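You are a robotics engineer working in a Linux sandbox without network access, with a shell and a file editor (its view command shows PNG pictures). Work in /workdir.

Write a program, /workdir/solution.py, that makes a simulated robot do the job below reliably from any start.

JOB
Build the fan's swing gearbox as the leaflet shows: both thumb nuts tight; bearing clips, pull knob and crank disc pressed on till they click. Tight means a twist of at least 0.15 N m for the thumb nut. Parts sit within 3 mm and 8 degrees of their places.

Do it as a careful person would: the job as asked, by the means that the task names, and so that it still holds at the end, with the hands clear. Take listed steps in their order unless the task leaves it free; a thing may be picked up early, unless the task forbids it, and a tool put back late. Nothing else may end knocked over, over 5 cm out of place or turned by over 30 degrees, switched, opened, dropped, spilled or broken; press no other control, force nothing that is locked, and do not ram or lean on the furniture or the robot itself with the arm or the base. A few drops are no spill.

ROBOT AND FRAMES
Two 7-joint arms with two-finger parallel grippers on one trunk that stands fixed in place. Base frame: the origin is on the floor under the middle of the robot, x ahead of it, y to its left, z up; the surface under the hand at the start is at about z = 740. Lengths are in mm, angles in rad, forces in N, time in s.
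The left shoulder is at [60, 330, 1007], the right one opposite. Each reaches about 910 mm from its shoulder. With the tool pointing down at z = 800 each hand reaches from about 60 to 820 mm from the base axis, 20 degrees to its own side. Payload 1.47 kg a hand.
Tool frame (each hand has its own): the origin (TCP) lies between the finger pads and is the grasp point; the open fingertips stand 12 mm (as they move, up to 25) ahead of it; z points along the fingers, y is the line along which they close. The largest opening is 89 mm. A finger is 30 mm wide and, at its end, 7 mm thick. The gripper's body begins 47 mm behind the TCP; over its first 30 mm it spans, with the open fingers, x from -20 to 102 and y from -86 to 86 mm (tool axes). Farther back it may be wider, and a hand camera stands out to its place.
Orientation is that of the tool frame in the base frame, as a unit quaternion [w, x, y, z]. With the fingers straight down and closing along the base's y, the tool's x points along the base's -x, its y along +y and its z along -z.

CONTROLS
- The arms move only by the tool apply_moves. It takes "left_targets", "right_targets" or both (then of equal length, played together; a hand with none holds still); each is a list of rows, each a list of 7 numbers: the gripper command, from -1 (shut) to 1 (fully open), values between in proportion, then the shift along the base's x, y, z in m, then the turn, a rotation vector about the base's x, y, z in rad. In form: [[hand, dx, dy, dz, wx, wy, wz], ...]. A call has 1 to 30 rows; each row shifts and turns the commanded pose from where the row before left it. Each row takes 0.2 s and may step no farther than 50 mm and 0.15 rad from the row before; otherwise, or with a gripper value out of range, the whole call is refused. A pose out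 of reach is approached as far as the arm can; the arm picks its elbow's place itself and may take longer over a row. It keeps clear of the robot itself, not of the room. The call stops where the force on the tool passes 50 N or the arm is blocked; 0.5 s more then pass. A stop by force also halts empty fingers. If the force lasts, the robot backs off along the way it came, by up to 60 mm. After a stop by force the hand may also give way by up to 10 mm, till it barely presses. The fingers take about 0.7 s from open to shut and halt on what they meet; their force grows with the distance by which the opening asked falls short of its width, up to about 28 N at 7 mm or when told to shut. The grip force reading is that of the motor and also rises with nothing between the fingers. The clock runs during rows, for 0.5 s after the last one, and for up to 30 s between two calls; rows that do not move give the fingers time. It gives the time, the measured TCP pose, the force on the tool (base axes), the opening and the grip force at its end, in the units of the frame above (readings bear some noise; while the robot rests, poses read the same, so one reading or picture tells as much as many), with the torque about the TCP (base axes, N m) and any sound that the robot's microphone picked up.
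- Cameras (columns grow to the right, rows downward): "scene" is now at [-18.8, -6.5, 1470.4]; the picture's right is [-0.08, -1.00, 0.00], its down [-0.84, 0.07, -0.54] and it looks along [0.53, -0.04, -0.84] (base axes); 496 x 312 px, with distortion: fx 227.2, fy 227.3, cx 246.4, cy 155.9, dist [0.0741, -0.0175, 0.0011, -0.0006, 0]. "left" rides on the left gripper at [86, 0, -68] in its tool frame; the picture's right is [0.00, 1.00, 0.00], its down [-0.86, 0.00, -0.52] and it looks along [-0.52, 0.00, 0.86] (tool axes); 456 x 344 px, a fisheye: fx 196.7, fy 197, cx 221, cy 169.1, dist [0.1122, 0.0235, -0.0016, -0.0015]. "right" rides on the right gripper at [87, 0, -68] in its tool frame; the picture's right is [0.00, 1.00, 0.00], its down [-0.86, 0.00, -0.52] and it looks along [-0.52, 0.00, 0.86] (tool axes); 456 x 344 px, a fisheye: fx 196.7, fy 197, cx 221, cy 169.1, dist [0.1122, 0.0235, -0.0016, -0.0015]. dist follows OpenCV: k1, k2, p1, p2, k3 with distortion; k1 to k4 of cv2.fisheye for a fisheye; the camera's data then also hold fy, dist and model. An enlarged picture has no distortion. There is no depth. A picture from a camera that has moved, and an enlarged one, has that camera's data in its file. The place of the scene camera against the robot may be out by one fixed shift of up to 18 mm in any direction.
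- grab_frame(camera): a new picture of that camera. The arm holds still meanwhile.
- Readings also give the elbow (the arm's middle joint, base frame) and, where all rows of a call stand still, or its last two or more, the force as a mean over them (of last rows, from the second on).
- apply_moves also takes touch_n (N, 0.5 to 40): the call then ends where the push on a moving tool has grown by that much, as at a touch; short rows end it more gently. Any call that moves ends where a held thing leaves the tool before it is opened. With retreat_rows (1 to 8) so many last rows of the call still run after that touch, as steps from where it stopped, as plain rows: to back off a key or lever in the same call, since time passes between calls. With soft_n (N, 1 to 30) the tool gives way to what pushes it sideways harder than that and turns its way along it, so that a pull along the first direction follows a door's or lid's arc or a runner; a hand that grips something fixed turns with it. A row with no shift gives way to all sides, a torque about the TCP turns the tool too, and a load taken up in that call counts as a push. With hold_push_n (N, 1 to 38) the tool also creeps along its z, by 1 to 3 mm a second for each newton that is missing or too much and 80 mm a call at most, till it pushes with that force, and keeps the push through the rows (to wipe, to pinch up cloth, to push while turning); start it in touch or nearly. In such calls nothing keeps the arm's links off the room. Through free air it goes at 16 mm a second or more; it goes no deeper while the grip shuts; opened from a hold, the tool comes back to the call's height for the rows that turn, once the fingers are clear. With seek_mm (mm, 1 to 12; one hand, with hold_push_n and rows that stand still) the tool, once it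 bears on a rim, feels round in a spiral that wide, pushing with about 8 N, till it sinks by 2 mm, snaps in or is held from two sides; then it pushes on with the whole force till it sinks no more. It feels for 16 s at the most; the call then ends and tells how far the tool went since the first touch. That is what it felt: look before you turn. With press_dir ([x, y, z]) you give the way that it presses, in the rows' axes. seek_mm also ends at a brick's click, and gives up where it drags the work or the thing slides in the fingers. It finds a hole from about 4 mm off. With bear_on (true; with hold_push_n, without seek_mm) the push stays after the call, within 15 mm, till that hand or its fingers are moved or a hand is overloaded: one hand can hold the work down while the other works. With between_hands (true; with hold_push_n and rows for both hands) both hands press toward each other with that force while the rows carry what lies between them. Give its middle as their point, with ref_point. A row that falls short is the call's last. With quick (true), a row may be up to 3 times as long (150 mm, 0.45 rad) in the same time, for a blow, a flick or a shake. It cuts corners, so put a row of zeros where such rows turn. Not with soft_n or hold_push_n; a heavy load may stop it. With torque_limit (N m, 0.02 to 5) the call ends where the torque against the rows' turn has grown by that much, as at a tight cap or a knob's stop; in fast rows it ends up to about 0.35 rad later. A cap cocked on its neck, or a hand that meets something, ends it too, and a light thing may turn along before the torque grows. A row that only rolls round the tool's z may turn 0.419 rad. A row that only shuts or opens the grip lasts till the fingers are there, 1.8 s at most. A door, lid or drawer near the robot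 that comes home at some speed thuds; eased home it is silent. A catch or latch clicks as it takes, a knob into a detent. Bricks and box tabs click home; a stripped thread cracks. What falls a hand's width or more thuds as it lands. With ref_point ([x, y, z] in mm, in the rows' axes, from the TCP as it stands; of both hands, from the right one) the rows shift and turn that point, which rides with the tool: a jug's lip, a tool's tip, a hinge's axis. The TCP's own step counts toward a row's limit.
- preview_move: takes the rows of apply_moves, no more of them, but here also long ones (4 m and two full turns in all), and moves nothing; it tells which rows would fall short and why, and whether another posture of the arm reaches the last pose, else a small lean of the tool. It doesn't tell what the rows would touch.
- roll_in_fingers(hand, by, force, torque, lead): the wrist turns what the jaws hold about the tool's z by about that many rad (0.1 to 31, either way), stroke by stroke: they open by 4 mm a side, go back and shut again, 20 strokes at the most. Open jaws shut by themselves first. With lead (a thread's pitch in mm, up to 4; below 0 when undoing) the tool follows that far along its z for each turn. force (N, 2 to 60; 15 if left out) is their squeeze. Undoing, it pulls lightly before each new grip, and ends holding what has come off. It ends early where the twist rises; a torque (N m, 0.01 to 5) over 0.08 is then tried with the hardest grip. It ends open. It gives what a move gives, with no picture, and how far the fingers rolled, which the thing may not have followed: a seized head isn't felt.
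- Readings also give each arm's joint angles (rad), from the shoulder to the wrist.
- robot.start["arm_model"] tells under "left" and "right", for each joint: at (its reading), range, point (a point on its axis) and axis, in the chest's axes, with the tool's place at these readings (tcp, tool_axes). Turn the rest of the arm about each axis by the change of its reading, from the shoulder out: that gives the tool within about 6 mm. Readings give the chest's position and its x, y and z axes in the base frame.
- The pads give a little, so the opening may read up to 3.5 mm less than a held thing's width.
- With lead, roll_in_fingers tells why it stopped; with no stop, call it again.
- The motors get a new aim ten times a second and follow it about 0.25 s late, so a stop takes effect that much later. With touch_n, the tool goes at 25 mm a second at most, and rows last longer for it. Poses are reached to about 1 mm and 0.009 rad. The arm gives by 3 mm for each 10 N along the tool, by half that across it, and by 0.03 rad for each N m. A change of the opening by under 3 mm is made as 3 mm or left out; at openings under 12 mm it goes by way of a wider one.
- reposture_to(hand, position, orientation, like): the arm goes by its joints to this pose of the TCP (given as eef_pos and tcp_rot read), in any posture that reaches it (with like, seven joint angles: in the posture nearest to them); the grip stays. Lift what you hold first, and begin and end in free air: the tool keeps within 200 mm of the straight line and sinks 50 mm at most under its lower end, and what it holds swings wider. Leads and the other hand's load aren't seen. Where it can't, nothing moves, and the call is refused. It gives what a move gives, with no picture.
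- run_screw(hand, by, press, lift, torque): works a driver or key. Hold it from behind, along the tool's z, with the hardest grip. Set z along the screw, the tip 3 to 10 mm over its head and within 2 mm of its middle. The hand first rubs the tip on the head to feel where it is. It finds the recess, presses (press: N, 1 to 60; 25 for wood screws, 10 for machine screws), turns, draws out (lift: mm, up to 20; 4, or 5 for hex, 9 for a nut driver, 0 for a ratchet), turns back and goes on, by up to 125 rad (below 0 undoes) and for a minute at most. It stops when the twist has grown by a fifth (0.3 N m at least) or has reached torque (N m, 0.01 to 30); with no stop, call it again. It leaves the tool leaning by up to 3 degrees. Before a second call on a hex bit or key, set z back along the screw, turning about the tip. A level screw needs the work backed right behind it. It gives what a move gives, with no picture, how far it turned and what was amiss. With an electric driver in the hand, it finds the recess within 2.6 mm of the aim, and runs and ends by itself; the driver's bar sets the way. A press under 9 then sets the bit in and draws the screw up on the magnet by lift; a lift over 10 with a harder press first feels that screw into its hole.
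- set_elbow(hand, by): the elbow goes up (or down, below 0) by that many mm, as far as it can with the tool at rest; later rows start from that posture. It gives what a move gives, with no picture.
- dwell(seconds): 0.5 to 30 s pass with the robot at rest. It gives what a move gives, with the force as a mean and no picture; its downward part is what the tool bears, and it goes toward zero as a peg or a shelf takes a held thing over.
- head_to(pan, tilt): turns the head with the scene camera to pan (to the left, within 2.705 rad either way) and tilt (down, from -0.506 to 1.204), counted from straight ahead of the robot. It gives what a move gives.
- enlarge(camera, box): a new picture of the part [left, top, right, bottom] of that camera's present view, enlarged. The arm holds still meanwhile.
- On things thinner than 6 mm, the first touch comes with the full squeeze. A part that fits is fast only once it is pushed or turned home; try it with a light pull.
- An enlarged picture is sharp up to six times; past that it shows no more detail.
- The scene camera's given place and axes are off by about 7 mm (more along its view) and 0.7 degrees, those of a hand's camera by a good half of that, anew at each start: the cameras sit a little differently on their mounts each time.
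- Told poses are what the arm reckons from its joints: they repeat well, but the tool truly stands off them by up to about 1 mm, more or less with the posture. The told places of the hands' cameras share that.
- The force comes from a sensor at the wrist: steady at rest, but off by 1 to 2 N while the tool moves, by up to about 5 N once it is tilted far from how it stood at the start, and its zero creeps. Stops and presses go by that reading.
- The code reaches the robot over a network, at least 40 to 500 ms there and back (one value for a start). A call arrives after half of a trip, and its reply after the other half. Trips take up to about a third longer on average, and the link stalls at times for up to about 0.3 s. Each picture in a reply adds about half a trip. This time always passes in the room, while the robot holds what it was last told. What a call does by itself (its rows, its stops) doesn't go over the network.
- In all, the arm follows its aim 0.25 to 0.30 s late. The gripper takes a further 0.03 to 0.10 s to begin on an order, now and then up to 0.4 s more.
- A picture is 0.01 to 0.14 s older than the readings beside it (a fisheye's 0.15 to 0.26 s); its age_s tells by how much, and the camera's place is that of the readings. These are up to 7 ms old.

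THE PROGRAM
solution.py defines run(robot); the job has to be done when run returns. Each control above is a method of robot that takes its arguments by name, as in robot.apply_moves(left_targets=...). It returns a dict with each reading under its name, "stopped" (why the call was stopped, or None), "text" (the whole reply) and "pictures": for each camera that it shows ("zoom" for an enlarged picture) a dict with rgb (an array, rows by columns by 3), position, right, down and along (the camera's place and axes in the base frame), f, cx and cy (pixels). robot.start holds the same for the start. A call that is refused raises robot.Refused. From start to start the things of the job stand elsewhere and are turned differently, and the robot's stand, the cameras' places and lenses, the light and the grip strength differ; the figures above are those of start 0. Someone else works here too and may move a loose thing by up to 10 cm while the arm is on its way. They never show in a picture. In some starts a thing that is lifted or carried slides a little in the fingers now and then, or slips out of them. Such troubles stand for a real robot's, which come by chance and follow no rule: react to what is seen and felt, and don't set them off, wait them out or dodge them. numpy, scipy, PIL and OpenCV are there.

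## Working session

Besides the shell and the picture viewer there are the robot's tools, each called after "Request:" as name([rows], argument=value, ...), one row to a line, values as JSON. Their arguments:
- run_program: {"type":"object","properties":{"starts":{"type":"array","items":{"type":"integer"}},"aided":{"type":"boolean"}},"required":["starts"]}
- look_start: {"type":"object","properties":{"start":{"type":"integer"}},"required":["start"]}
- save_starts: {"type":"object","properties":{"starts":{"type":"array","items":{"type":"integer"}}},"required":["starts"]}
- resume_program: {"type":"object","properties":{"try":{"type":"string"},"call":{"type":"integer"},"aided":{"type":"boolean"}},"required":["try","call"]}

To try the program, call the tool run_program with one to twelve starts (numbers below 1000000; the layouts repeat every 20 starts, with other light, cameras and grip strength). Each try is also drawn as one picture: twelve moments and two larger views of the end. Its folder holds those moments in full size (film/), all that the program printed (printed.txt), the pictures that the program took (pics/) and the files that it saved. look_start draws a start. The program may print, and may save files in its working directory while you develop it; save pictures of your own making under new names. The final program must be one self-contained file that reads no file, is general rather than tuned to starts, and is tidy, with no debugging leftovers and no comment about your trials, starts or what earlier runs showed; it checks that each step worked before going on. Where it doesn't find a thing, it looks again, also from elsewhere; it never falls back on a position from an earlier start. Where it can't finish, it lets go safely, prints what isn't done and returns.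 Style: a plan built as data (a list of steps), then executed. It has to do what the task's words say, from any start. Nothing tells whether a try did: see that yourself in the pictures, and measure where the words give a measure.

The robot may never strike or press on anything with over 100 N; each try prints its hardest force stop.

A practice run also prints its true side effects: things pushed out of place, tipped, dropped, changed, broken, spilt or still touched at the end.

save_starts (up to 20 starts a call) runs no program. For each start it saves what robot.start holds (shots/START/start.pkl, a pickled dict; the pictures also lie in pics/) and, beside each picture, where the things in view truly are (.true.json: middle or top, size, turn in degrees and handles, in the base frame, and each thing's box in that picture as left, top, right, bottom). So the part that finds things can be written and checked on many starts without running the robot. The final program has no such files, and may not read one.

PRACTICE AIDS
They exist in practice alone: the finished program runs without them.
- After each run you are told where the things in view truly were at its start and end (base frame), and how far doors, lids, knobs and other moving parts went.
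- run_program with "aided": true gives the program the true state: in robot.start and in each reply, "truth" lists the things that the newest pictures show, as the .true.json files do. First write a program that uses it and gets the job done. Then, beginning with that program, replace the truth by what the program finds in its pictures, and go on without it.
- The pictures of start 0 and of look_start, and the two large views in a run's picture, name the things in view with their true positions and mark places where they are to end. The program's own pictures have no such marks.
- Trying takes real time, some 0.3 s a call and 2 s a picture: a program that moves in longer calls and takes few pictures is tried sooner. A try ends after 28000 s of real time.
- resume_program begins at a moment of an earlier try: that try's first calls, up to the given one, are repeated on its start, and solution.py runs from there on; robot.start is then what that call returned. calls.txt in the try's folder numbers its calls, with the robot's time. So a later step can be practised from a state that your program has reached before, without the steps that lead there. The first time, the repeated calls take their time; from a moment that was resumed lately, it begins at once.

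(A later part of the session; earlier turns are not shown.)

```bash
cd /workdir; python3 - <<'E'
import importlib, pkgutil
print(sorted(m.name for m in pkgutil.iter_modules() if 'site-packages' in str(getattr(m.module_finder,'path',''))))
import cv2,numpy,scipy; print(cv2.__version__,numpy.__version__,scipy.__version__)
import json
for s in range(20):
    seen={}
    for c in ('scene','left','right'):
        for t in json.load(open(f'shots/{s}/pics/000_{c}.true.json'))['things']:
            seen[(t['name'],tuple(t['centre']))]=t
    print('---',s,len(seen))
    for k,t in sorted(seen.items()):
        print('  %-20s'%t['name'],[int(x) for x in t['centre']],[int(x) for x in t['size']],int(t['yaw']),t['tilt'],[int(x) for x in t['foot_top_z']],{a:b for a,b in t.items() if a not in ('name','centre','size','yaw','tilt','foot_top_z','box')} or '')
E
```

```text
['OpenGL', 'PIL', 'absl', 'etils', 'fsspec', 'glfw', 'importlib_resources', 'mujoco', 'numpy', 'scipy', 'typing_extensions', 'zipp']
4.12.0 2.3.5 1.16.1
--- 0 16
  bearing clip         [412, -119, 752] [19, 9, 12] -126 90 [748, 757] 
  bearing clip         [513, 323, 752] [19, 9, 12] -143 90 [748, 757] 
  clutch sleeve        [271, 23, 749] [16, 16, 9] -90 45 [739, 758] 
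  crank disc           [571, -134, 757] [32, 32, 18] -93 0 [748, 766] 
  gear case            [487, -50, 774] [160, 59, 53] -90 0 [748, 801] 
  gear cover           [464, -275, 761] [160, 59, 27] -8 0 [748, 775] 
  gear spacer          [418, 80, 756] [13, 13, 17] -167 0 [748, 765] 
  large red gear       [352, -195, 757] [39, 39, 8] -90 0 [753, 761] 
  long steel axle      [562, 165, 775] [6, 6, 54] -90 0 [748, 802] 
  long steel axle      [562, 209, 775] [6, 6, 54] -90 0 [748, 802] 
  pull knob            [324, -102, 758] [21, 21, 29] -137 90 [748, 769] 
  steel worm           [498, 210, 753] [10, 47, 10] -137 0 [748, 758] 
  thumb nut            [552, -36, 754] [22, 22, 13] 124 0 [748, 761] 
  thumb nut            [640, -142, 746] [22, 22, 13] -89 0 [740, 753] 
  white worm wheel     [298, -33, 756] [31, 31, 17] 173 0 [748, 765] 
  yellow double gear   [418, 13, 760] [33, 33, 24] 26 0 [748, 772] 
--- 1 16
  bearing clip         [352, 201, 752] [19, 9, 12] -146 90 [748, 757] 
  bearing clip         [668, 309, 752] [19, 9, 12] 151 90 [748, 757] 
  clutch sleeve        [313, 16, 747] [16, 16, 9] -85 90 [737, 758] 
  crank disc           [514, -98, 757] [32, 32, 18] 89 0 [748, 766] 
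  gear cover           [587, -175, 761] [160, 59, 27] -90 0 [748, 775] 
  gear spacer          [432, 423, 756] [13, 13, 17] -83 0 [748, 765] 
  large red gear       [402, -95, 757] [39, 39, 8] -90 0 [753, 761] 
  long steel axle      [612, 265, 775] [6, 6, 54] -90 0 [748, 802] 
  long steel axle      [612, 309, 775] [6, 6, 54] -90 0 [748, 802] 
  pull knob            [456, -211, 758] [21, 21, 29] -102 90 [748, 769] 
  short brass axle     [612, 221, 765] [6, 6, 34] -90 0 [748, 782] 
  steel worm           [446, 81, 753] [10, 47, 10] -109 0 [748, 758] 
  thumb nut            [320, -289, 750] [22, 22, 13] 69 46 [734, 765] 
  thumb nut            [644, -146, 754] [22, 22, 13] 168 0 [748, 761] 
  white worm wheel     [632, 32, 756] [31, 31, 17] 45 0 [748, 765] 
  yellow double gear   [692, 166, 752] [33, 33, 24] -18 0 [740, 764] 
--- 2 16
  bearing clip         [412, 222, 752] [19, 9, 12] -107 90 [748, 757] 
  bearing clip         [515, 216, 752] [19, 9, 12] -55 90 [748, 757] 
  blue work board      [502, -50, 750] [780, 350, 21] -90 0 [740, 761] 
  clutch sleeve        [505, -356, 752] [16, 16, 9] 93 0 [748, 757] 
  crank disc           [600, -156, 757] [32, 32, 18] -80 0 [748, 766] 
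  gear cover           [610, -355, 761] [160, 59, 27] 171 0 [748, 775] 
  gear spacer          [648, 88, 756] [13, 13, 17] 60 0 [748, 765] 
  large red gear       [402, -195, 757] [39, 39, 8] -90 0 [753, 761] 
  long steel axle      [612, 165, 775] [6, 6, 54] -90 0 [748, 802] 
  long steel axle      [612, 209, 775] [6, 6, 54] -90 0 [748, 802] 
  pull knob            [378, -65, 758] [21, 21, 29] 64 90 [748, 769] 
  steel worm           [694, 261, 745] [10, 47, 10] -5 120 [738, 752] 
  thumb nut            [440, -350, 754] [22, 22, 13] -7 0 [748, 761] 
  thumb nut            [510, -246, 754] [22, 22, 13] -46 0 [748, 761] 
  white worm wheel     [410, -7, 756] [31, 31, 17] -66 0 [748, 765] 
  yellow double gear   [567, 135, 760] [33, 33, 24] 158 0 [748, 772] 
--- 3 16
  bearing clip         [414, 244, 752] [19, 9, 12] 16 90 [748, 757] 
  bearing clip         [554, 338, 752] [19, 9, 12] 74 90 [748, 757] 
  clutch sleeve        [683, -36, 752] [16, 16, 9] -146 0 [748, 757] 
  crank disc           [403, -103, 757] [32, 32, 18] 3 0 [748, 766] 
  gear cover           [609, -305, 761] [160, 59, 27] -98 0 [748, 775] 
  gear spacer          [614, 375, 756] [13, 13, 17] -88 0 [748, 765] 
  large red gear       [452, -145, 757] [39, 39, 8] -90 0 [753, 761] 
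  long steel axle      [662, 215, 775] [6, 6, 54] -90 0 [748, 802] 
  long steel axle      [662, 259, 775] [6, 6, 54] -90 0 [748, 802] 
  pull knob            [518, -42, 758] [21, 21, 29] 75 90 [748, 769] 
  short brass axle     [662, 171, 765] [6, 6, 34] -90 0 [748, 782] 
  steel worm           [468, 38, 753] [10, 47, 10] -139 0 [748, 758] 
  thumb nut            [390, -326, 754] [22, 22, 13] -156 0 [748, 761] 
  thumb nut            [515, -373, 754] [22, 22, 13] 131 0 [748, 761] 
  white worm wheel     [715, 29, 756] [31, 31, 17] 140 0 [748, 765] 
  yellow double gear   [514, -100, 760] [33, 33, 24] 36 0 [748, 772] 
--- 4 16
  bearing clip         [362, 147, 752] [19, 9, 12] -84 90 [748, 757] 
  bearing clip         [592, 325, 752] [19, 9, 12] 149 90 [748, 757] 
  blue work board      [502, 0, 750] [780, 350, 21] -90 0 [740, 761] 
  clutch sleeve        [671, -125, 752] [16, 16, 9] -87 0 [748, 757] 
  crank disc           [486, -334, 757] [32, 32, 18] -155 0 [748, 766] 
  gear cover           [561, -321, 761] [160, 59, 27] 84 0 [748, 775] 
  gear spacer          [367, 328, 756] [13, 13, 17] 147 0 [748, 765] 
  large red gear       [402, -145, 757] [39, 39, 8] -90 0 [753, 761] 
  long steel axle      [612, 215, 775] [6, 6, 54] -90 0 [748, 802] 
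  long steel axle      [612, 259, 775] [6, 6, 54] -90 0 [748, 802] 
  pull knob            [673, -84, 758] [21, 21, 29] -57 90 [748, 769] 
  steel worm           [660, 331, 753] [10, 47, 10] 58 0 [748, 758] 
  thumb nut            [338, -124, 754] [22, 22, 13] 28 0 [748, 761] 
  thumb nut            [609, -12, 754] [22, 22, 13] -139 0 [748, 761] 
  white worm wheel     [312, 233, 752] [31, 31, 17] -6 16 [740, 765] 
  yellow double gear   [428, -32, 760] [33, 33, 24] -84 0 [748, 772] 
--- 5 16
  bearing clip         [280, 346, 752] [19, 9, 12] -126 90 [748, 757] 
  bearing clip         [287, 278, 752] [19, 9, 12] -117 90 [748, 757] 
  clutch sleeve        [386, 113, 752] [16, 16, 9] 77 0 [748, 757] 
  crank disc           [427, -246, 757] [32, 32, 18] -172 0 [748, 766] 
  gear case            [437, 0, 774] [160, 59, 53] -90 0 [748, 801] 
  gear cover           [284, -69, 761] [160, 59, 27] 9 0 [748, 775] 
  gear spacer          [553, 165, 756] [13, 13, 17] 36 0 [748, 765] 
  large red gear       [302, -145, 757] [39, 39, 8] -90 0 [753, 761] 
  long steel axle      [512, 215, 775] [6, 6, 54] -90 0 [748, 802] 
  long steel axle      [512, 259, 775] [6, 6, 54] -90 0 [748, 802] 
  pull knob            [499, -7, 758] [21, 21, 29] 168 90 [748, 769] 
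  steel worm           [556, -49, 753] [10, 47, 10] 106 0 [748, 758] 
  thumb nut            [545, -121, 754] [22, 22, 13] -16 0 [748, 761] 
  thumb nut            [560, -214, 754] [22, 22, 13] 166 0 [748, 761] 
  white worm wheel     [406, -160, 756] [31, 31, 17] -163 0 [748, 765] 
  yellow double gear   [293, 48, 760] [33, 33, 24] 162 0 [748, 772] 
--- 6 16
  bearing clip         [378, 216, 752] [19, 9, 12] -170 90 [748, 757] 
  bearing clip         [401, -24, 752] [19, 9, 12] -65 90 [748, 757] 
  clutch sleeve        [408, 10, 752] [16, 16, 9] 138 0 [748, 757] 
  crank disc           [666, -11, 757] [32, 32, 18] -61 0 [748, 766] 
  gear cover           [645, -223, 761] [160, 59, 27] 165 0 [748, 775] 
  gear spacer          [496, 283, 756] [13, 13, 17] 144 0 [748, 765] 
  large red gear       [452, -95, 757] [39, 39, 8] -90 0 [753, 761] 
  long steel axle      [662, 265, 775] [6, 6, 54] -90 0 [748, 802] 
  long steel axle      [662, 309, 775] [6, 6, 54] -90 0 [748, 802] 
  pull knob            [623, -68, 758] [21, 21, 29] -35 90 [748, 769] 
  short brass axle     [662, 221, 765] [6, 6, 34] -90 0 [748, 782] 
  steel worm           [476, -22, 753] [10, 47, 10] 128 0 [748, 758] 
  thumb nut            [516, -86, 754] [22, 22, 13] -79 0 [748, 761] 
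  thumb nut            [529, -318, 754] [22, 22, 13] -39 0 [748, 761] 
  white worm wheel     [642, 403, 756] [31, 31, 17] 34 0 [748, 765] 
  yellow double gear   [482, 407, 760] [33, 33, 24] -173 0 [748, 772] 
--- 7 16
  bearing clip         [498, 66, 752] [19, 9, 12] -61 90 [748, 757] 
  bearing clip         [501, 148, 752] [19, 9, 12] -117 90 [748, 757] 
  blue work board      [602, 50, 750] [780, 350, 21] -90 0 [740, 761] 
  crank disc           [538, -337, 757] [32, 32, 18] -53 0 [748, 766] 
  gear case            [637, 50, 774] [160, 59, 53] -90 0 [748, 801] 
  gear cover           [626, -263, 761] [160, 59, 27] 77 0 [748, 775] 
  gear spacer          [701, 176, 756] [13, 13, 17] 54 0 [748, 765] 
  large red gear       [502, -95, 757] [39, 39, 8] -90 0 [753, 761] 
  long steel axle      [712, 265, 775] [6, 6, 54] -90 0 [748, 802] 
  long steel axle      [712, 309, 775] [6, 6, 54] -90 0 [748, 802] 
  pull knob            [424, -166, 758] [21, 21, 29] -146 90 [748, 769] 
  steel worm           [714, -4, 753] [10, 47, 10] -176 0 [748, 758] 
  thumb nut            [473, -234, 754] [22, 22, 13] 118 0 [748, 761] 
  thumb nut            [759, -87, 754] [22, 22, 13] -34 0 [748, 761] 
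  white worm wheel     [413, 43, 753] [31, 31, 17] -164 17 [739, 766] 
  yellow double gear   [431, 227, 760] [33, 33, 24] 103 0 [748, 772] 
--- 8 16
  bearing clip         [454, 376, 752] [19, 9, 12] -10 90 [748, 757] 
  bearing clip         [542, 92, 752] [19, 9, 12] -78 90 [748, 757] 
  clutch sleeve        [319, -55, 752] [16, 16, 9] 57 0 [748, 757] 
  crank disc           [223, -263, 756] [32, 32, 18] 128 31 [736, 775] 
  gear cover           [356, -302, 761] [160, 59, 27] 8 0 [748, 775] 
  gear spacer          [573, 137, 756] [13, 13, 17] -37 0 [748, 765] 
  large red gear       [302, -145, 757] [39, 39, 8] -90 0 [753, 761] 
  long steel axle      [512, 215, 775] [6, 6, 54] -90 0 [748, 802] 
  long steel axle      [512, 259, 775] [6, 6, 54] -90 0 [748, 802] 
  pull knob            [267, -213, 758] [21, 21, 29] -108 90 [748, 769] 
  short brass axle     [512, 171, 765] [6, 6, 34] -90 0 [748, 782] 
  steel worm           [551, 1, 753] [10, 47, 10] -87 0 [748, 758] 
  thumb nut            [458, 113, 754] [22, 22, 13] 34 0 [748, 761] 
  thumb nut            [568, -205, 754] [22, 22, 13] 65 0 [748, 761] 
  white worm wheel     [349, 272, 756] [31, 31, 17] -99 0 [748, 765] 
  yellow double gear   [258, 36, 760] [33, 33, 24] -136 0 [748, 772] 
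--- 9 16
  bearing clip         [406, 225, 752] [19, 9, 12] -66 90 [748, 757] 
  bearing clip         [544, 334, 752] [19, 9, 12] -160 90 [748, 757] 
  clutch sleeve        [733, -168, 747] [16, 16, 9] 100 90 [737, 758] 
  crank disc           [499, -107, 757] [32, 32, 18] 35 0 [748, 766] 
  gear cover           [717, -32, 761] [160, 59, 27] 89 0 [748, 775] 
  gear spacer          [363, 211, 748] [13, 13, 17] -110 0 [740, 757] 
  large red gear       [452, -195, 757] [39, 39, 8] -90 0 [753, 761] 
  long steel axle      [662, 165, 775] [6, 6, 54] -90 0 [748, 802] 
  long steel axle      [662, 209, 775] [6, 6, 54] -90 0 [748, 802] 
  pull knob            [444, -400, 758] [21, 21, 29] -12 90 [748, 769] 
  purple plug          [643, 441, 746] [12, 12, 50] 90 90 [740, 752] 
  steel worm           [390, 151, 753] [10, 47, 10] -151 0 [748, 758] 
  thumb nut            [526, -395, 754] [22, 22, 13] -45 0 [748, 761] 
  thumb nut            [585, -176, 754] [22, 22, 13] 66 0 [748, 761] 
  white worm wheel     [380, -126, 756] [31, 31, 17] 91 0 [748, 765] 
  yellow double gear   [458, 315, 760] [33, 33, 24] 52 0 [748, 772] 
--- 10 16
  bearing clip         [474, -75, 752] [19, 9, 12] 135 90 [748, 757] 
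  bearing clip         [531, 189, 752] [19, 9, 12] 5 90 [748, 757] 
  clutch sleeve        [482, -119, 752] [16, 16, 9] -98 0 [748, 757] 
  crank disc           [360, -328, 757] [32, 32, 18] -86 0 [748, 766] 
  gear case            [537, 0, 774] [160, 59, 53] -90 0 [748, 801] 
  gear cover           [529, -346, 761] [160, 59, 27] -14 0 [748, 775] 
  gear spacer          [478, 291, 756] [13, 13, 17] -64 0 [748, 765] 
  large red gear       [402, -145, 757] [39, 39, 8] -90 0 [753, 761] 
  long steel axle      [612, 215, 775] [6, 6, 54] -90 0 [748, 802] 
  long steel axle      [612, 259, 775] [6, 6, 54] -90 0 [748, 802] 
  pull knob            [610, -80, 758] [21, 21, 29] -84 90 [748, 769] 
  steel worm           [337, 48, 753] [10, 47, 10] -90 0 [748, 758] 
  thumb nut            [425, -97, 754] [22, 22, 13] -145 0 [748, 761] 
  thumb nut            [593, 130, 754] [22, 22, 13] 0 0 [748, 761] 
  white worm wheel     [662, 128, 756] [31, 31, 17] 10 0 [748, 765] 
  yellow double gear   [622, 8, 760] [33, 33, 24] -170 0 [748, 772] 
--- 11 16
  bearing clip         [264, 113, 752] [19, 9, 12] 106 90 [748, 757] 
  bearing clip         [499, 81, 752] [19, 9, 12] 6 90 [748, 757] 
  clutch sleeve        [379, 84, 752] [16, 16, 9] 151 0 [748, 757] 
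  crank disc           [229, 3, 757] [32, 32, 18] -125 0 [748, 766] 
  gear cover           [525, -211, 761] [160, 59, 27] -77 0 [748, 775] 
  gear spacer          [306, 186, 756] [13, 13, 17] 23 0 [748, 765] 
  large red gear       [302, -145, 757] [39, 39, 8] -90 0 [753, 761] 
  long steel axle      [512, 215, 775] [6, 6, 54] -90 0 [748, 802] 
  long steel axle      [512, 259, 775] [6, 6, 54] -90 0 [748, 802] 
  pull knob            [293, -93, 758] [21, 21, 29] 144 90 [748, 769] 
  short brass axle     [512, 171, 765] [6, 6, 34] -90 0 [748, 782] 
  steel worm           [286, 251, 753] [10, 47, 10] -95 0 [748, 758] 
  thumb nut            [317, 79, 754] [22, 22, 13] -27 0 [748, 761] 
  thumb nut            [331, -3, 754] [22, 22, 13] 119 0 [748, 761] 
  white worm wheel     [252, 342, 756] [31, 31, 17] 98 0 [748, 765] 
  yellow double gear   [561, 312, 760] [33, 33, 24] -165 0 [748, 772] 
--- 12 16
  bearing clip         [409, -42, 752] [19, 9, 12] 166 90 [748, 757] 
  bearing clip         [445, 149, 752] [19, 9, 12] 88 90 [748, 757] 
  clutch sleeve        [350, -177, 752] [16, 16, 9] -17 0 [748, 757] 
  crank disc           [427, -209, 757] [32, 32, 18] 78 0 [748, 766] 
  gear cover           [616, -151, 761] [160, 59, 27] 16 0 [748, 775] 
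  gear spacer          [361, 301, 756] [13, 13, 17] 72 0 [748, 765] 
  large red gear       [402, -95, 757] [39, 39, 8] -90 0 [753, 761] 
  long steel axle      [612, 265, 775] [6, 6, 54] -90 0 [748, 802] 
  long steel axle      [612, 309, 775] [6, 6, 54] -90 0 [748, 802] 
  pull knob            [599, 52, 758] [21, 21, 29] -32 90 [748, 769] 
  short brass axle     [612, 221, 765] [6, 6, 34] -90 0 [748, 782] 
  steel worm           [346, 89, 753] [10, 47, 10] 3 0 [748, 758] 
  thumb nut            [449, 25, 754] [22, 22, 13] -106 0 [748, 761] 
  thumb nut            [536, -283, 754] [22, 22, 13] 22 0 [748, 761] 
  white worm wheel     [661, 300, 756] [31, 31, 17] -168 0 [748, 765] 
  yellow double gear   [452, 384, 760] [33, 33, 24] -89 0 [748, 772] 
--- 13 16
  bearing clip         [600, 116, 752] [19, 9, 12] -116 90 [748, 757] 
  bearing clip         [651, 344, 752] [19, 9, 12] 74 90 [748, 757] 
  blue work board      [552, 0, 750] [780, 350, 21] -90 0 [740, 761] 
  clutch sleeve        [694, -27, 752] [16, 16, 9] -36 0 [748, 757] 
  crank disc           [505, -174, 757] [32, 32, 18] -67 0 [748, 766] 
  gear cover           [577, -304, 761] [160, 59, 27] 47 0 [748, 775] 
  gear spacer          [383, 191, 756] [13, 13, 17] 114 0 [748, 765] 
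  large red gear       [452, -145, 757] [39, 39, 8] -90 0 [753, 761] 
  long steel axle      [662, 215, 775] [6, 6, 54] -90 0 [748, 802] 
  long steel axle      [662, 259, 775] [6, 6, 54] -90 0 [748, 802] 
  pull knob            [354, -106, 755] [21, 21, 29] 164 180 [740, 769] 
  steel worm           [577, 382, 753] [10, 47, 10] 52 0 [748, 758] 
  thumb nut            [466, 75, 754] [22, 22, 13] 65 0 [748, 761] 
  thumb nut            [726, -232, 754] [22, 22, 13] -137 0 [748, 761] 
  white worm wheel     [448, 356, 756] [31, 31, 17] -95 0 [748, 765] 
  yellow double gear   [517, -7, 760] [33, 33, 24] 123 0 [748, 772] 
--- 14 16
  bearing clip         [313, 231, 746] [19, 9, 12] -47 180 [740, 752] 
  bearing clip         [449, 150, 752] [19, 9, 12] -23 90 [748, 757] 
  clutch sleeve        [454, -313, 752] [16, 16, 9] 36 0 [748, 757] 
  crank disc           [377, -337, 757] [32, 32, 18] -8 0 [748, 766] 
  gear case            [537, 0, 774] [160, 59, 53] -90 0 [748, 801] 
  gear cover           [603, -147, 761] [160, 59, 27] 168 0 [748, 775] 
  gear spacer          [636, 22, 756] [13, 13, 17] 69 0 [748, 765] 
  large red gear       [402, -145, 757] [39, 39, 8] -90 0 [753, 761] 
  long steel axle      [612, 215, 775] [6, 6, 54] -90 0 [748, 802] 
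  long steel axle      [612, 259, 775] [6, 6, 54] -90 0 [748, 802] 
  pull knob            [469, -183, 758] [21, 21, 29] -100 90 [748, 769] 
  steel worm           [360, -4, 753] [10, 47, 10] 109 0 [748, 758] 
  thumb nut            [336, -186, 754] [22, 22, 13] 118 0 [748, 761] 
  thumb nut            [353, 78, 754] [22, 22, 13] 71 0 [748, 761] 
  white worm wheel     [456, 80, 756] [31, 31, 17] -60 0 [748, 765] 
  yellow double gear   [441, -28, 760] [33, 33, 24] 180 0 [748, 772] 
--- 15 16
  bearing clip         [499, 401, 746] [19, 9, 12] 175 180 [740, 752] 
  bearing clip         [617, 122, 752] [19, 9, 12] 43 90 [748, 757] 
  clutch sleeve        [633, -88, 749] [16, 16, 9] 57 45 [738, 760] 
  crank disc           [575, -97, 757] [32, 32, 18] 82 0 [748, 766] 
  gear case            [487, 0, 774] [160, 59, 53] -90 0 [748, 801] 
  gear cover           [488, -323, 761] [160, 59, 27] 58 0 [748, 775] 
  gear spacer          [624, 52, 756] [13, 13, 17] 122 0 [748, 765] 
  large red gear       [352, -145, 757] [39, 39, 8] -90 0 [753, 761] 
  long steel axle      [562, 215, 775] [6, 6, 54] -90 0 [748, 802] 
  long steel axle      [562, 259, 775] [6, 6, 54] -90 0 [748, 802] 
  pull knob            [310, -349, 758] [21, 21, 29] -3 90 [748, 769] 
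  steel worm           [417, 92, 753] [10, 47, 10] -71 0 [748, 758] 
  thumb nut            [513, -195, 754] [22, 22, 13] -20 0 [748, 761] 
  thumb nut            [597, -256, 754] [22, 22, 13] 125 0 [748, 761] 
  white worm wheel     [616, 170, 756] [31, 31, 17] 177 0 [748, 765] 
  yellow double gear   [450, 176, 760] [33, 33, 24] -153 0 [748, 772] 
--- 16 16
  bearing clip         [466, 298, 752] [19, 9, 12] 17 90 [748, 757] 
  bearing clip         [690, 247, 744] [19, 9, 12] -64 90 [740, 749] 
  clutch sleeve        [459, -337, 752] [16, 16, 9] 125 0 [748, 757] 
  crank disc           [320, -290, 755] [32, 32, 18] -48 26 [737, 773] 
  gear cover           [556, -142, 761] [160, 59, 27] 88 0 [748, 775] 
  gear spacer          [392, 89, 756] [13, 13, 17] 102 0 [748, 765] 
  large red gear       [402, -95, 757] [39, 39, 8] -90 0 [753, 761] 
  long steel axle      [612, 265, 775] [6, 6, 54] -90 0 [748, 802] 
  long steel axle      [612, 309, 775] [6, 6, 54] -90 0 [748, 802] 
  pull knob            [309, -105, 750] [21, 21, 29] 147 90 [736, 765] 
  short brass axle     [612, 221, 765] [6, 6, 34] -90 0 [748, 782] 
  steel worm           [658, -31, 753] [10, 47, 10] -107 0 [748, 758] 
  thumb nut            [450, 87, 754] [22, 22, 13] 151 0 [748, 761] 
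  thumb nut            [665, -154, 754] [22, 22, 13] 146 0 [748, 761] 
  white worm wheel     [490, 421, 756] [31, 31, 17] -40 0 [748, 765] 
  yellow double gear   [356, 261, 760] [33, 33, 24] -30 0 [748, 772] 
--- 17 16
  bearing clip         [411, 203, 752] [19, 9, 12] -109 90 [748, 757] 
  bearing clip         [574, 218, 752] [19, 9, 12] -52 90 [748, 757] 
  clutch sleeve        [510, -277, 752] [16, 16, 9] 170 0 [748, 757] 
  crank disc           [633, -196, 757] [32, 32, 18] 118 0 [748, 766] 
  gear case            [537, -100, 774] [160, 59, 53] -90 0 [748, 801] 
  gear cover           [622, -298, 761] [160, 59, 27] -18 0 [748, 775] 
  gear spacer          [311, 95, 746] [13, 13, 17] -87 90 [738, 754] 
  large red gear       [402, -245, 757] [39, 39, 8] -90 0 [753, 761] 
  long steel axle      [612, 115, 775] [6, 6, 54] -90 0 [748, 802] 
  long steel axle      [612, 159, 775] [6, 6, 54] -90 0 [748, 802] 
  pull knob            [695, -207, 750] [21, 21, 29] -30 90 [736, 765] 
  steel worm           [380, 36, 753] [10, 47, 10] -112 0 [748, 758] 
  thumb nut            [366, -437, 754] [22, 22, 13] -4 0 [748, 761] 
  thumb nut            [560, -207, 754] [22, 22, 13] 12 0 [748, 761] 
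  white worm wheel     [481, 203, 756] [31, 31, 17] -105 0 [748, 765] 
  yellow double gear   [444, -123, 760] [33, 33, 24] 30 0 [748, 772] 
--- 18 16
  bearing clip         [315, 243, 744] [19, 9, 12] 33 90 [740, 749] 
  bearing clip         [528, 343, 752] [19, 9, 12] -88 90 [748, 757] 
  blue work board      [502, 0, 750] [780, 350, 21] -90 0 [740, 761] 
  clutch sleeve        [662, -274, 752] [16, 16, 9] -39 0 [748, 757] 
  crank disc           [444, -356, 757] [32, 32, 18] 164 0 [748, 766] 
  gear cover           [425, 3, 761] [160, 59, 27] -109 0 [748, 775] 
  gear spacer          [334, 280, 756] [13, 13, 17] -59 0 [748, 765] 
  large red gear       [402, -145, 757] [39, 39, 8] -90 0 [753, 761] 
  long steel axle      [612, 215, 775] [6, 6, 54] -90 0 [748, 802] 
  long steel axle      [612, 259, 775] [6, 6, 54] -90 0 [748, 802] 
  pull knob            [572, -275, 758] [21, 21, 29] 1 90 [748, 769] 
  steel worm           [637, 303, 753] [10, 47, 10] 13 0 [748, 758] 
  thumb nut            [313, -236, 746] [22, 22, 13] 45 0 [740, 753] 
  thumb nut            [637, -239, 754] [22, 22, 13] 89 0 [748, 761] 
  white worm wheel     [407, 350, 756] [31, 31, 17] -67 0 [748, 765] 
  yellow double gear   [620, 26, 760] [33, 33, 24] -68 0 [748, 772] 
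--- 19 16
  bearing clip         [510, -37, 752] [19, 9, 12] -49 90 [748, 757] 
  bearing clip         [646, 338, 752] [19, 9, 12] -116 90 [748, 757] 
  blue work board      [602, 0, 750] [780, 350, 21] -90 0 [740, 761] 
  clutch sleeve        [453, -327, 752] [16, 16, 9] -115 0 [748, 757] 
  crank disc           [637, -154, 757] [32, 32, 18] -44 0 [748, 766] 
  gear cover           [765, -69, 761] [160, 59, 27] -100 0 [748, 775] 
  gear spacer          [582, 193, 756] [13, 13, 17] 173 0 [748, 765] 
  large red gear       [502, -145, 757] [39, 39, 8] -90 0 [753, 761] 
  long steel axle      [712, 215, 775] [6, 6, 54] -90 0 [748, 802] 
  long steel axle      [712, 259, 775] [6, 6, 54] -90 0 [748, 802] 
  pull knob            [549, -234, 758] [21, 21, 29] 0 90 [748, 769] 
  steel worm           [507, 22, 753] [10, 47, 10] 110 0 [748, 758] 
  thumb nut            [413, -23, 746] [22, 22, 13] 104 0 [740, 753] 
  thumb nut            [414, -208, 746] [22, 22, 13] 7 0 [740, 753] 
  white worm wheel     [499, 350, 756] [31, 31, 17] -164 0 [748, 765] 
  yellow double gear   [452, 116, 760] [33, 33, 24] 65 0 [748, 772] 
```

```bash
cd /workdir; cat > solution.py <<'E'
def run(robot):
    r=robot.enlarge(camera='scene',box=[170,18,305,112])
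    print(r['text'])
    p=r['pictures']['zoom']; print({k:(v if k!='rgb' else v.shape) for k,v in p.items()})
    for b in ([175,30,245,72],[232,30,302,72],[180,68,250,110],[230,68,300,110]):
        robot.enlarge(camera='scene',box=b)
    print(robot.start['truth'])
    print([a for a in dir(robot) if not a.startswith('_')])
E
```

```text
(no output)
```

Request:
run_program(starts=[0], aided=true)

```text
start 0: the program ran to its end; ended at 1 s after 5 calls; force stops 0; side effects: none; picture: runs/003_start0/film.png
truly, at the start (base frame, mm): steel worm middle [498.0, 210.0, 753.0], turned -137.0 degrees; long steel axle middle [562.0, 209.0, 775.0], turned -90.0 degrees; long steel axle middle [562.0, 165.0, 775.0], turned -90.0 degrees; white worm wheel middle [298.0, -33.0, 756.0], turned 173.0 degrees; yellow double gear middle [418.0, 13.0, 760.0], turned 26.0 degrees; gear spacer middle [418.0, 80.0, 756.0], turned -167.0 degrees; large red gear middle [352.0, -195.0, 757.0], turned -90.0 degrees; clutch sleeve middle [271.0, 23.0, 749.0], turned -90.0 degrees; gear cover middle [464.0, -275.0, 761.0], turned -8.0 degrees; bearing clip middle [412.0, -119.0, 752.0], turned -126.0 degrees; bearing clip middle [513.0, 323.0, 752.0], turned -143.0 degrees; thumb nut middle [640.0, -142.0, 746.0], turned -89.0 degrees; thumb nut middle [552.0, -36.0, 754.0], turned 124.0 degrees; pull knob middle [324.0, -102.0, 758.0], turned -137.0 degrees; crank disc middle [571.0, -134.0, 757.0], turned -93.0 degrees; gear case middle [487.0, -50.0, 774.0], turned -90.0 degrees
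truly, at the end (base frame, mm): steel worm middle [498.0, 210.0, 753.0], turned -137.0 degrees; long steel axle middle [562.0, 209.0, 775.0], turned -90.0 degrees; long steel axle middle [562.0, 165.0, 775.0], turned -90.0 degrees; white worm wheel middle [298.0, -33.0, 756.0], turned 173.0 degrees; yellow double gear middle [418.0, 13.0, 760.0], turned 26.0 degrees; gear spacer middle [418.0, 80.0, 756.0], turned -167.0 degrees; large red gear middle [352.0, -195.0, 757.0], turned -90.0 degrees; clutch sleeve middle [271.0, 23.0, 749.0], turned -90.0 degrees; gear cover middle [464.0, -275.0, 761.0], turned -8.0 degrees; bearing clip middle [412.0, -119.0, 752.0], turned -126.0 degrees; bearing clip middle [513.0, 323.0, 752.0], turned -143.0 degrees; thumb nut middle [640.0, -142.0, 746.0], turned -89.0 degrees; thumb nut middle [552.0, -36.0, 754.0], turned 124.0 degrees; pull knob middle [324.0, -102.0, 758.0], turned -137.0 degrees; crank disc middle [571.0, -134.0, 757.0], turned -93.0 degrees; gear case middle [487.0, -50.0, 774.0], turned -90.0 degrees
 array([-0.0774, -0.997 ,  0.    ]), 'down': array([-0.8414,  0.0654, -0.5364]), 'along': array([ 0.5348, -0.0415, -0.844 ]), 'f': 774.6, 'cx': 277.5, 'cy': 459.7, 'age_s': 0.053, 'rgb': (312, 496, 3)}
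[{'name': 'steel worm', 'centre': [498.0, 210.0, 753.0], 'size': [10.0, 47.0, 10.0], 'yaw': -137.0, 'tilt': 0, 'foot_top_z': [748.0, 758.0]}, {'name': 'long steel axle', 'centre': [562.0, 209.0, 775.0], 'size': [6.0, 6.0, 54.0], 'yaw': -90.0, 'tilt': 0, 'foot_top_z': [748.0, 802.0]}, {'name': 'long steel axle', 'centre': [562.0, 165.0, 775.0], 'size': [6.0, 6.0, 54.0], 'yaw': -90.0, 'tilt': 0, 'foot_top_z': [748.0, 802.0]}, {'name': 'white worm wheel', 'centre': [298.0, -33.0, 756.0], 'size': [31.0, 31.0, 17.0], 'yaw': 173.0, 'tilt': 0, 'foot_top_z': [748.0, 765.0]}, {'name': 'yellow double gear', 'centre': [418.0, 13.0, 760.0], 'size': [33.0, 33.0, 24.0], 'yaw': 26.0, 'tilt': 0, 'foot_top_z': [748.0, 772.0]}, {'name': 'gear spacer', 'centre': [418.0, 80.0, 756.0], 'size': [13.0, 13.0, 17.0], 'yaw': -167.0, 'tilt': 0, 'foot_top_z': [748.0, 765.0]}, {'name': 'large red gear', 'centre': [352.0, -195.0, 757.0], 'size': [39.0, 39.0, 8.0], 'yaw': -90.0, 'tilt': 0, 'foot_top_z': [753.0, 761.0]}, {'name': 'clutch sleeve', 'centre': [271.0, 23.0, 749.0], 'size': [16.0, 16.0, 9.0], 'yaw': -90.0, 'tilt': 45, 'foot_top_z': [739.0, 758.0]}, {'name': 'gear cover', 'centre': [464.0, -275.0, 761.0], 'size': [160.0, 59.0, 27.0], 'yaw': -8.0, 'tilt': 0, 'foot_top_z': [748.0, 775.0]}, {'name': 'bearing clip', 'centre': [412.0, -119.0, 752.0], 'size': [19.0, 9.0, 12.0], 'yaw': -126.0, 'tilt': 90, 'foot_top_z': [748.0, 757.0]}, {'name': 'bearing clip', 'centre': [513.0, 323.0, 752.0], 'size': [19.0, 9.0, 12.0], 'yaw': -143.0, 'tilt': 90, 'foot_top_z': [748.0, 757.0]}, {'name': 'thumb nut', 'centre': [640.0, -142.0, 746.0], 'size': [22.0, 22.0, 13.0], 'yaw': -89.0, 'tilt': 0, 'foot_top_z': [740.0, 753.0]}, {'name': 'thumb nut', 'centre': [552.0, -36.0, 754.0], 'size': [22.0, 22.0, 13.0], 'yaw':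 124.0, 'tilt': 0, 'foot_top_z': [748.0, 761.0]}, {'name': 'pull knob', 'centre': [324.0, -102.0, 758.0], 'size': [21.0, 21.0, 29.0], 'yaw': -137.0, 'tilt': 90, 'foot_top_z': [748.0, 769.0]}, {'name': 'crank disc', 'centre': [571.0, -134.0, 757.0], 'size': [32.0, 32.0, 18.0], 'yaw': -93.0, 'tilt': 0, 'foot_top_z': [748.0, 766.0]}, {'name': 'gear case', 'centre': [487.0, -50.0, 774.0], 'size': [160.0, 59.0, 53.0], 'yaw': -90.0, 'tilt': 0, 'foot_top_z': [748.0, 801.0]}]
['Refused', 'start']
```

```bash
cd /workdir; ls -R runs/003_start0; head -c 1500 runs/003_start0/printed.txt; cat runs/003_start0/calls.txt; python3 - <<'E'
from PIL import Image
import glob
fs=sorted(glob.glob('runs/003_start0/pics/*zoom*.png'));print(fs)
im=Image.open(fs[0]); im.resize((im.width*3,im.height*3),Image.LANCZOS).save('pics/leaf0.png')
W=Image.new('RGB',(496*4,312*4))
for i,f in enumerate(fs[1:]):
    W.paste(Image.open(f).resize((992,624),Image.LANCZOS),((i%2)*992,(i//2)*624))
W.save('pics/leaf1.png')
E
```

```text
runs/003_start0:
calls.txt
film
film.png
pics
printed.txt
solution.py

runs/003_start0/film:
00_0s.png
01_0s.png
02_0s.png
03_0s.png
04_0s.png
05_0s.png
06_1s.png
07_1s.png
08_1s.png
09_1s.png
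10_1s.png
11_1s.png

runs/003_start0/pics:
000_left.json
000_left.png
000_right.json
000_right.png
000_scene.json
000_scene.png
001_zoom.json
001_zoom.png
002_zoom.json
002_zoom.png
003_zoom.json
003_zoom.png
004_zoom.json
004_zoom.png
005_zoom.json
005_zoom.png
3.41 times; it has an f, cx and cy of its own
{'position': array([ -18.8,   -6.5, 1470.4]), 'right': array([-0.0774, -0.997 ,  0.    ]), 'down': array([-0.8414,  0.0654, -0.5364]), 'along': array([ 0.5348, -0.0415, -0.844 ]), 'f': 774.6, 'cx': 277.5, 'cy': 459.7, 'age_s': 0.053, 'rgb': (312, 496, 3)}
[{'name': 'steel worm', 'centre': [498.0, 210.0, 753.0], 'size': [10.0, 47.0, 10.0], 'yaw': -137.0, 'tilt': 0, 'foot_top_z': [748.0, 758.0]}, {'name': 'long steel axle', 'centre': [562.0, 209.0, 775.0], 'size': [6.0, 6.0, 54.0], 'yaw': -90.0, 'tilt': 0, 'foot_top_z': [748.0, 802.0]}, {'name': 'long steel axle', 'centre': [562.0, 165.0, 775.0], 'size': [6.0, 6.0, 54.0], 'yaw': -90.0, 'tilt': 0, 'foot_top_z': [748.0, 802.0]}, {'name': 'white worm wheel', 'centre': [298.0, -33.0, 756.0], 'size': [31.0, 31.0, 17.0], 'yaw': 173.0, 'tilt': 0, 'foot_top_z': [748.0, 765.0]}, {'name': 'yellow double gear', 'centre': [418.0, 13.0, 760.0], 'size': [33.0, 33.0, 24.0], 'yaw': 26.0, 'tilt': 0, 'foot_top_z': [748.0, 772.0]}, {'name': 'gear spacer', 'centre': [418.0, 80.0, 756.0], 'size': [13.0, 13.0, 17.0], 'yaw': -167.0, 'tilt': 0, 'foot_top_z': [748.0, 765.0]}, {'name': 'large red gear', 'centre': [352.0, -195.0, 757.0], 'size': [39.0, 39.0, 8.0], 'yaw': -90.0, 'tilt': 0, 'foot_top_z': [753.0, 761.0]}, {'name': 'clutch sleeve', 'centre': [271.0, 23.0, 749.0], 'size': [16.0, 16.0, 9.0], 'yaw': -90.0, 'tilt': 45, 'foot_top_z': [739.0, 758.0]}, {'name': 'gear cover', 'centre': [464.0, -275.0, 761 0.1 s enlarge
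2 0.3 s enlarge
3 0.6 s enlarge
4 0.8 s enlarge
5 1.0 s enlarge
['runs/003_start0/pics/001_zoom.png', 'runs/003_start0/pics/002_zoom.png', 'runs/003_start0/pics/003_zoom.png', 'runs/003_start0/pics/004_zoom.png', 'runs/003_start0/pics/005_zoom.png']
```

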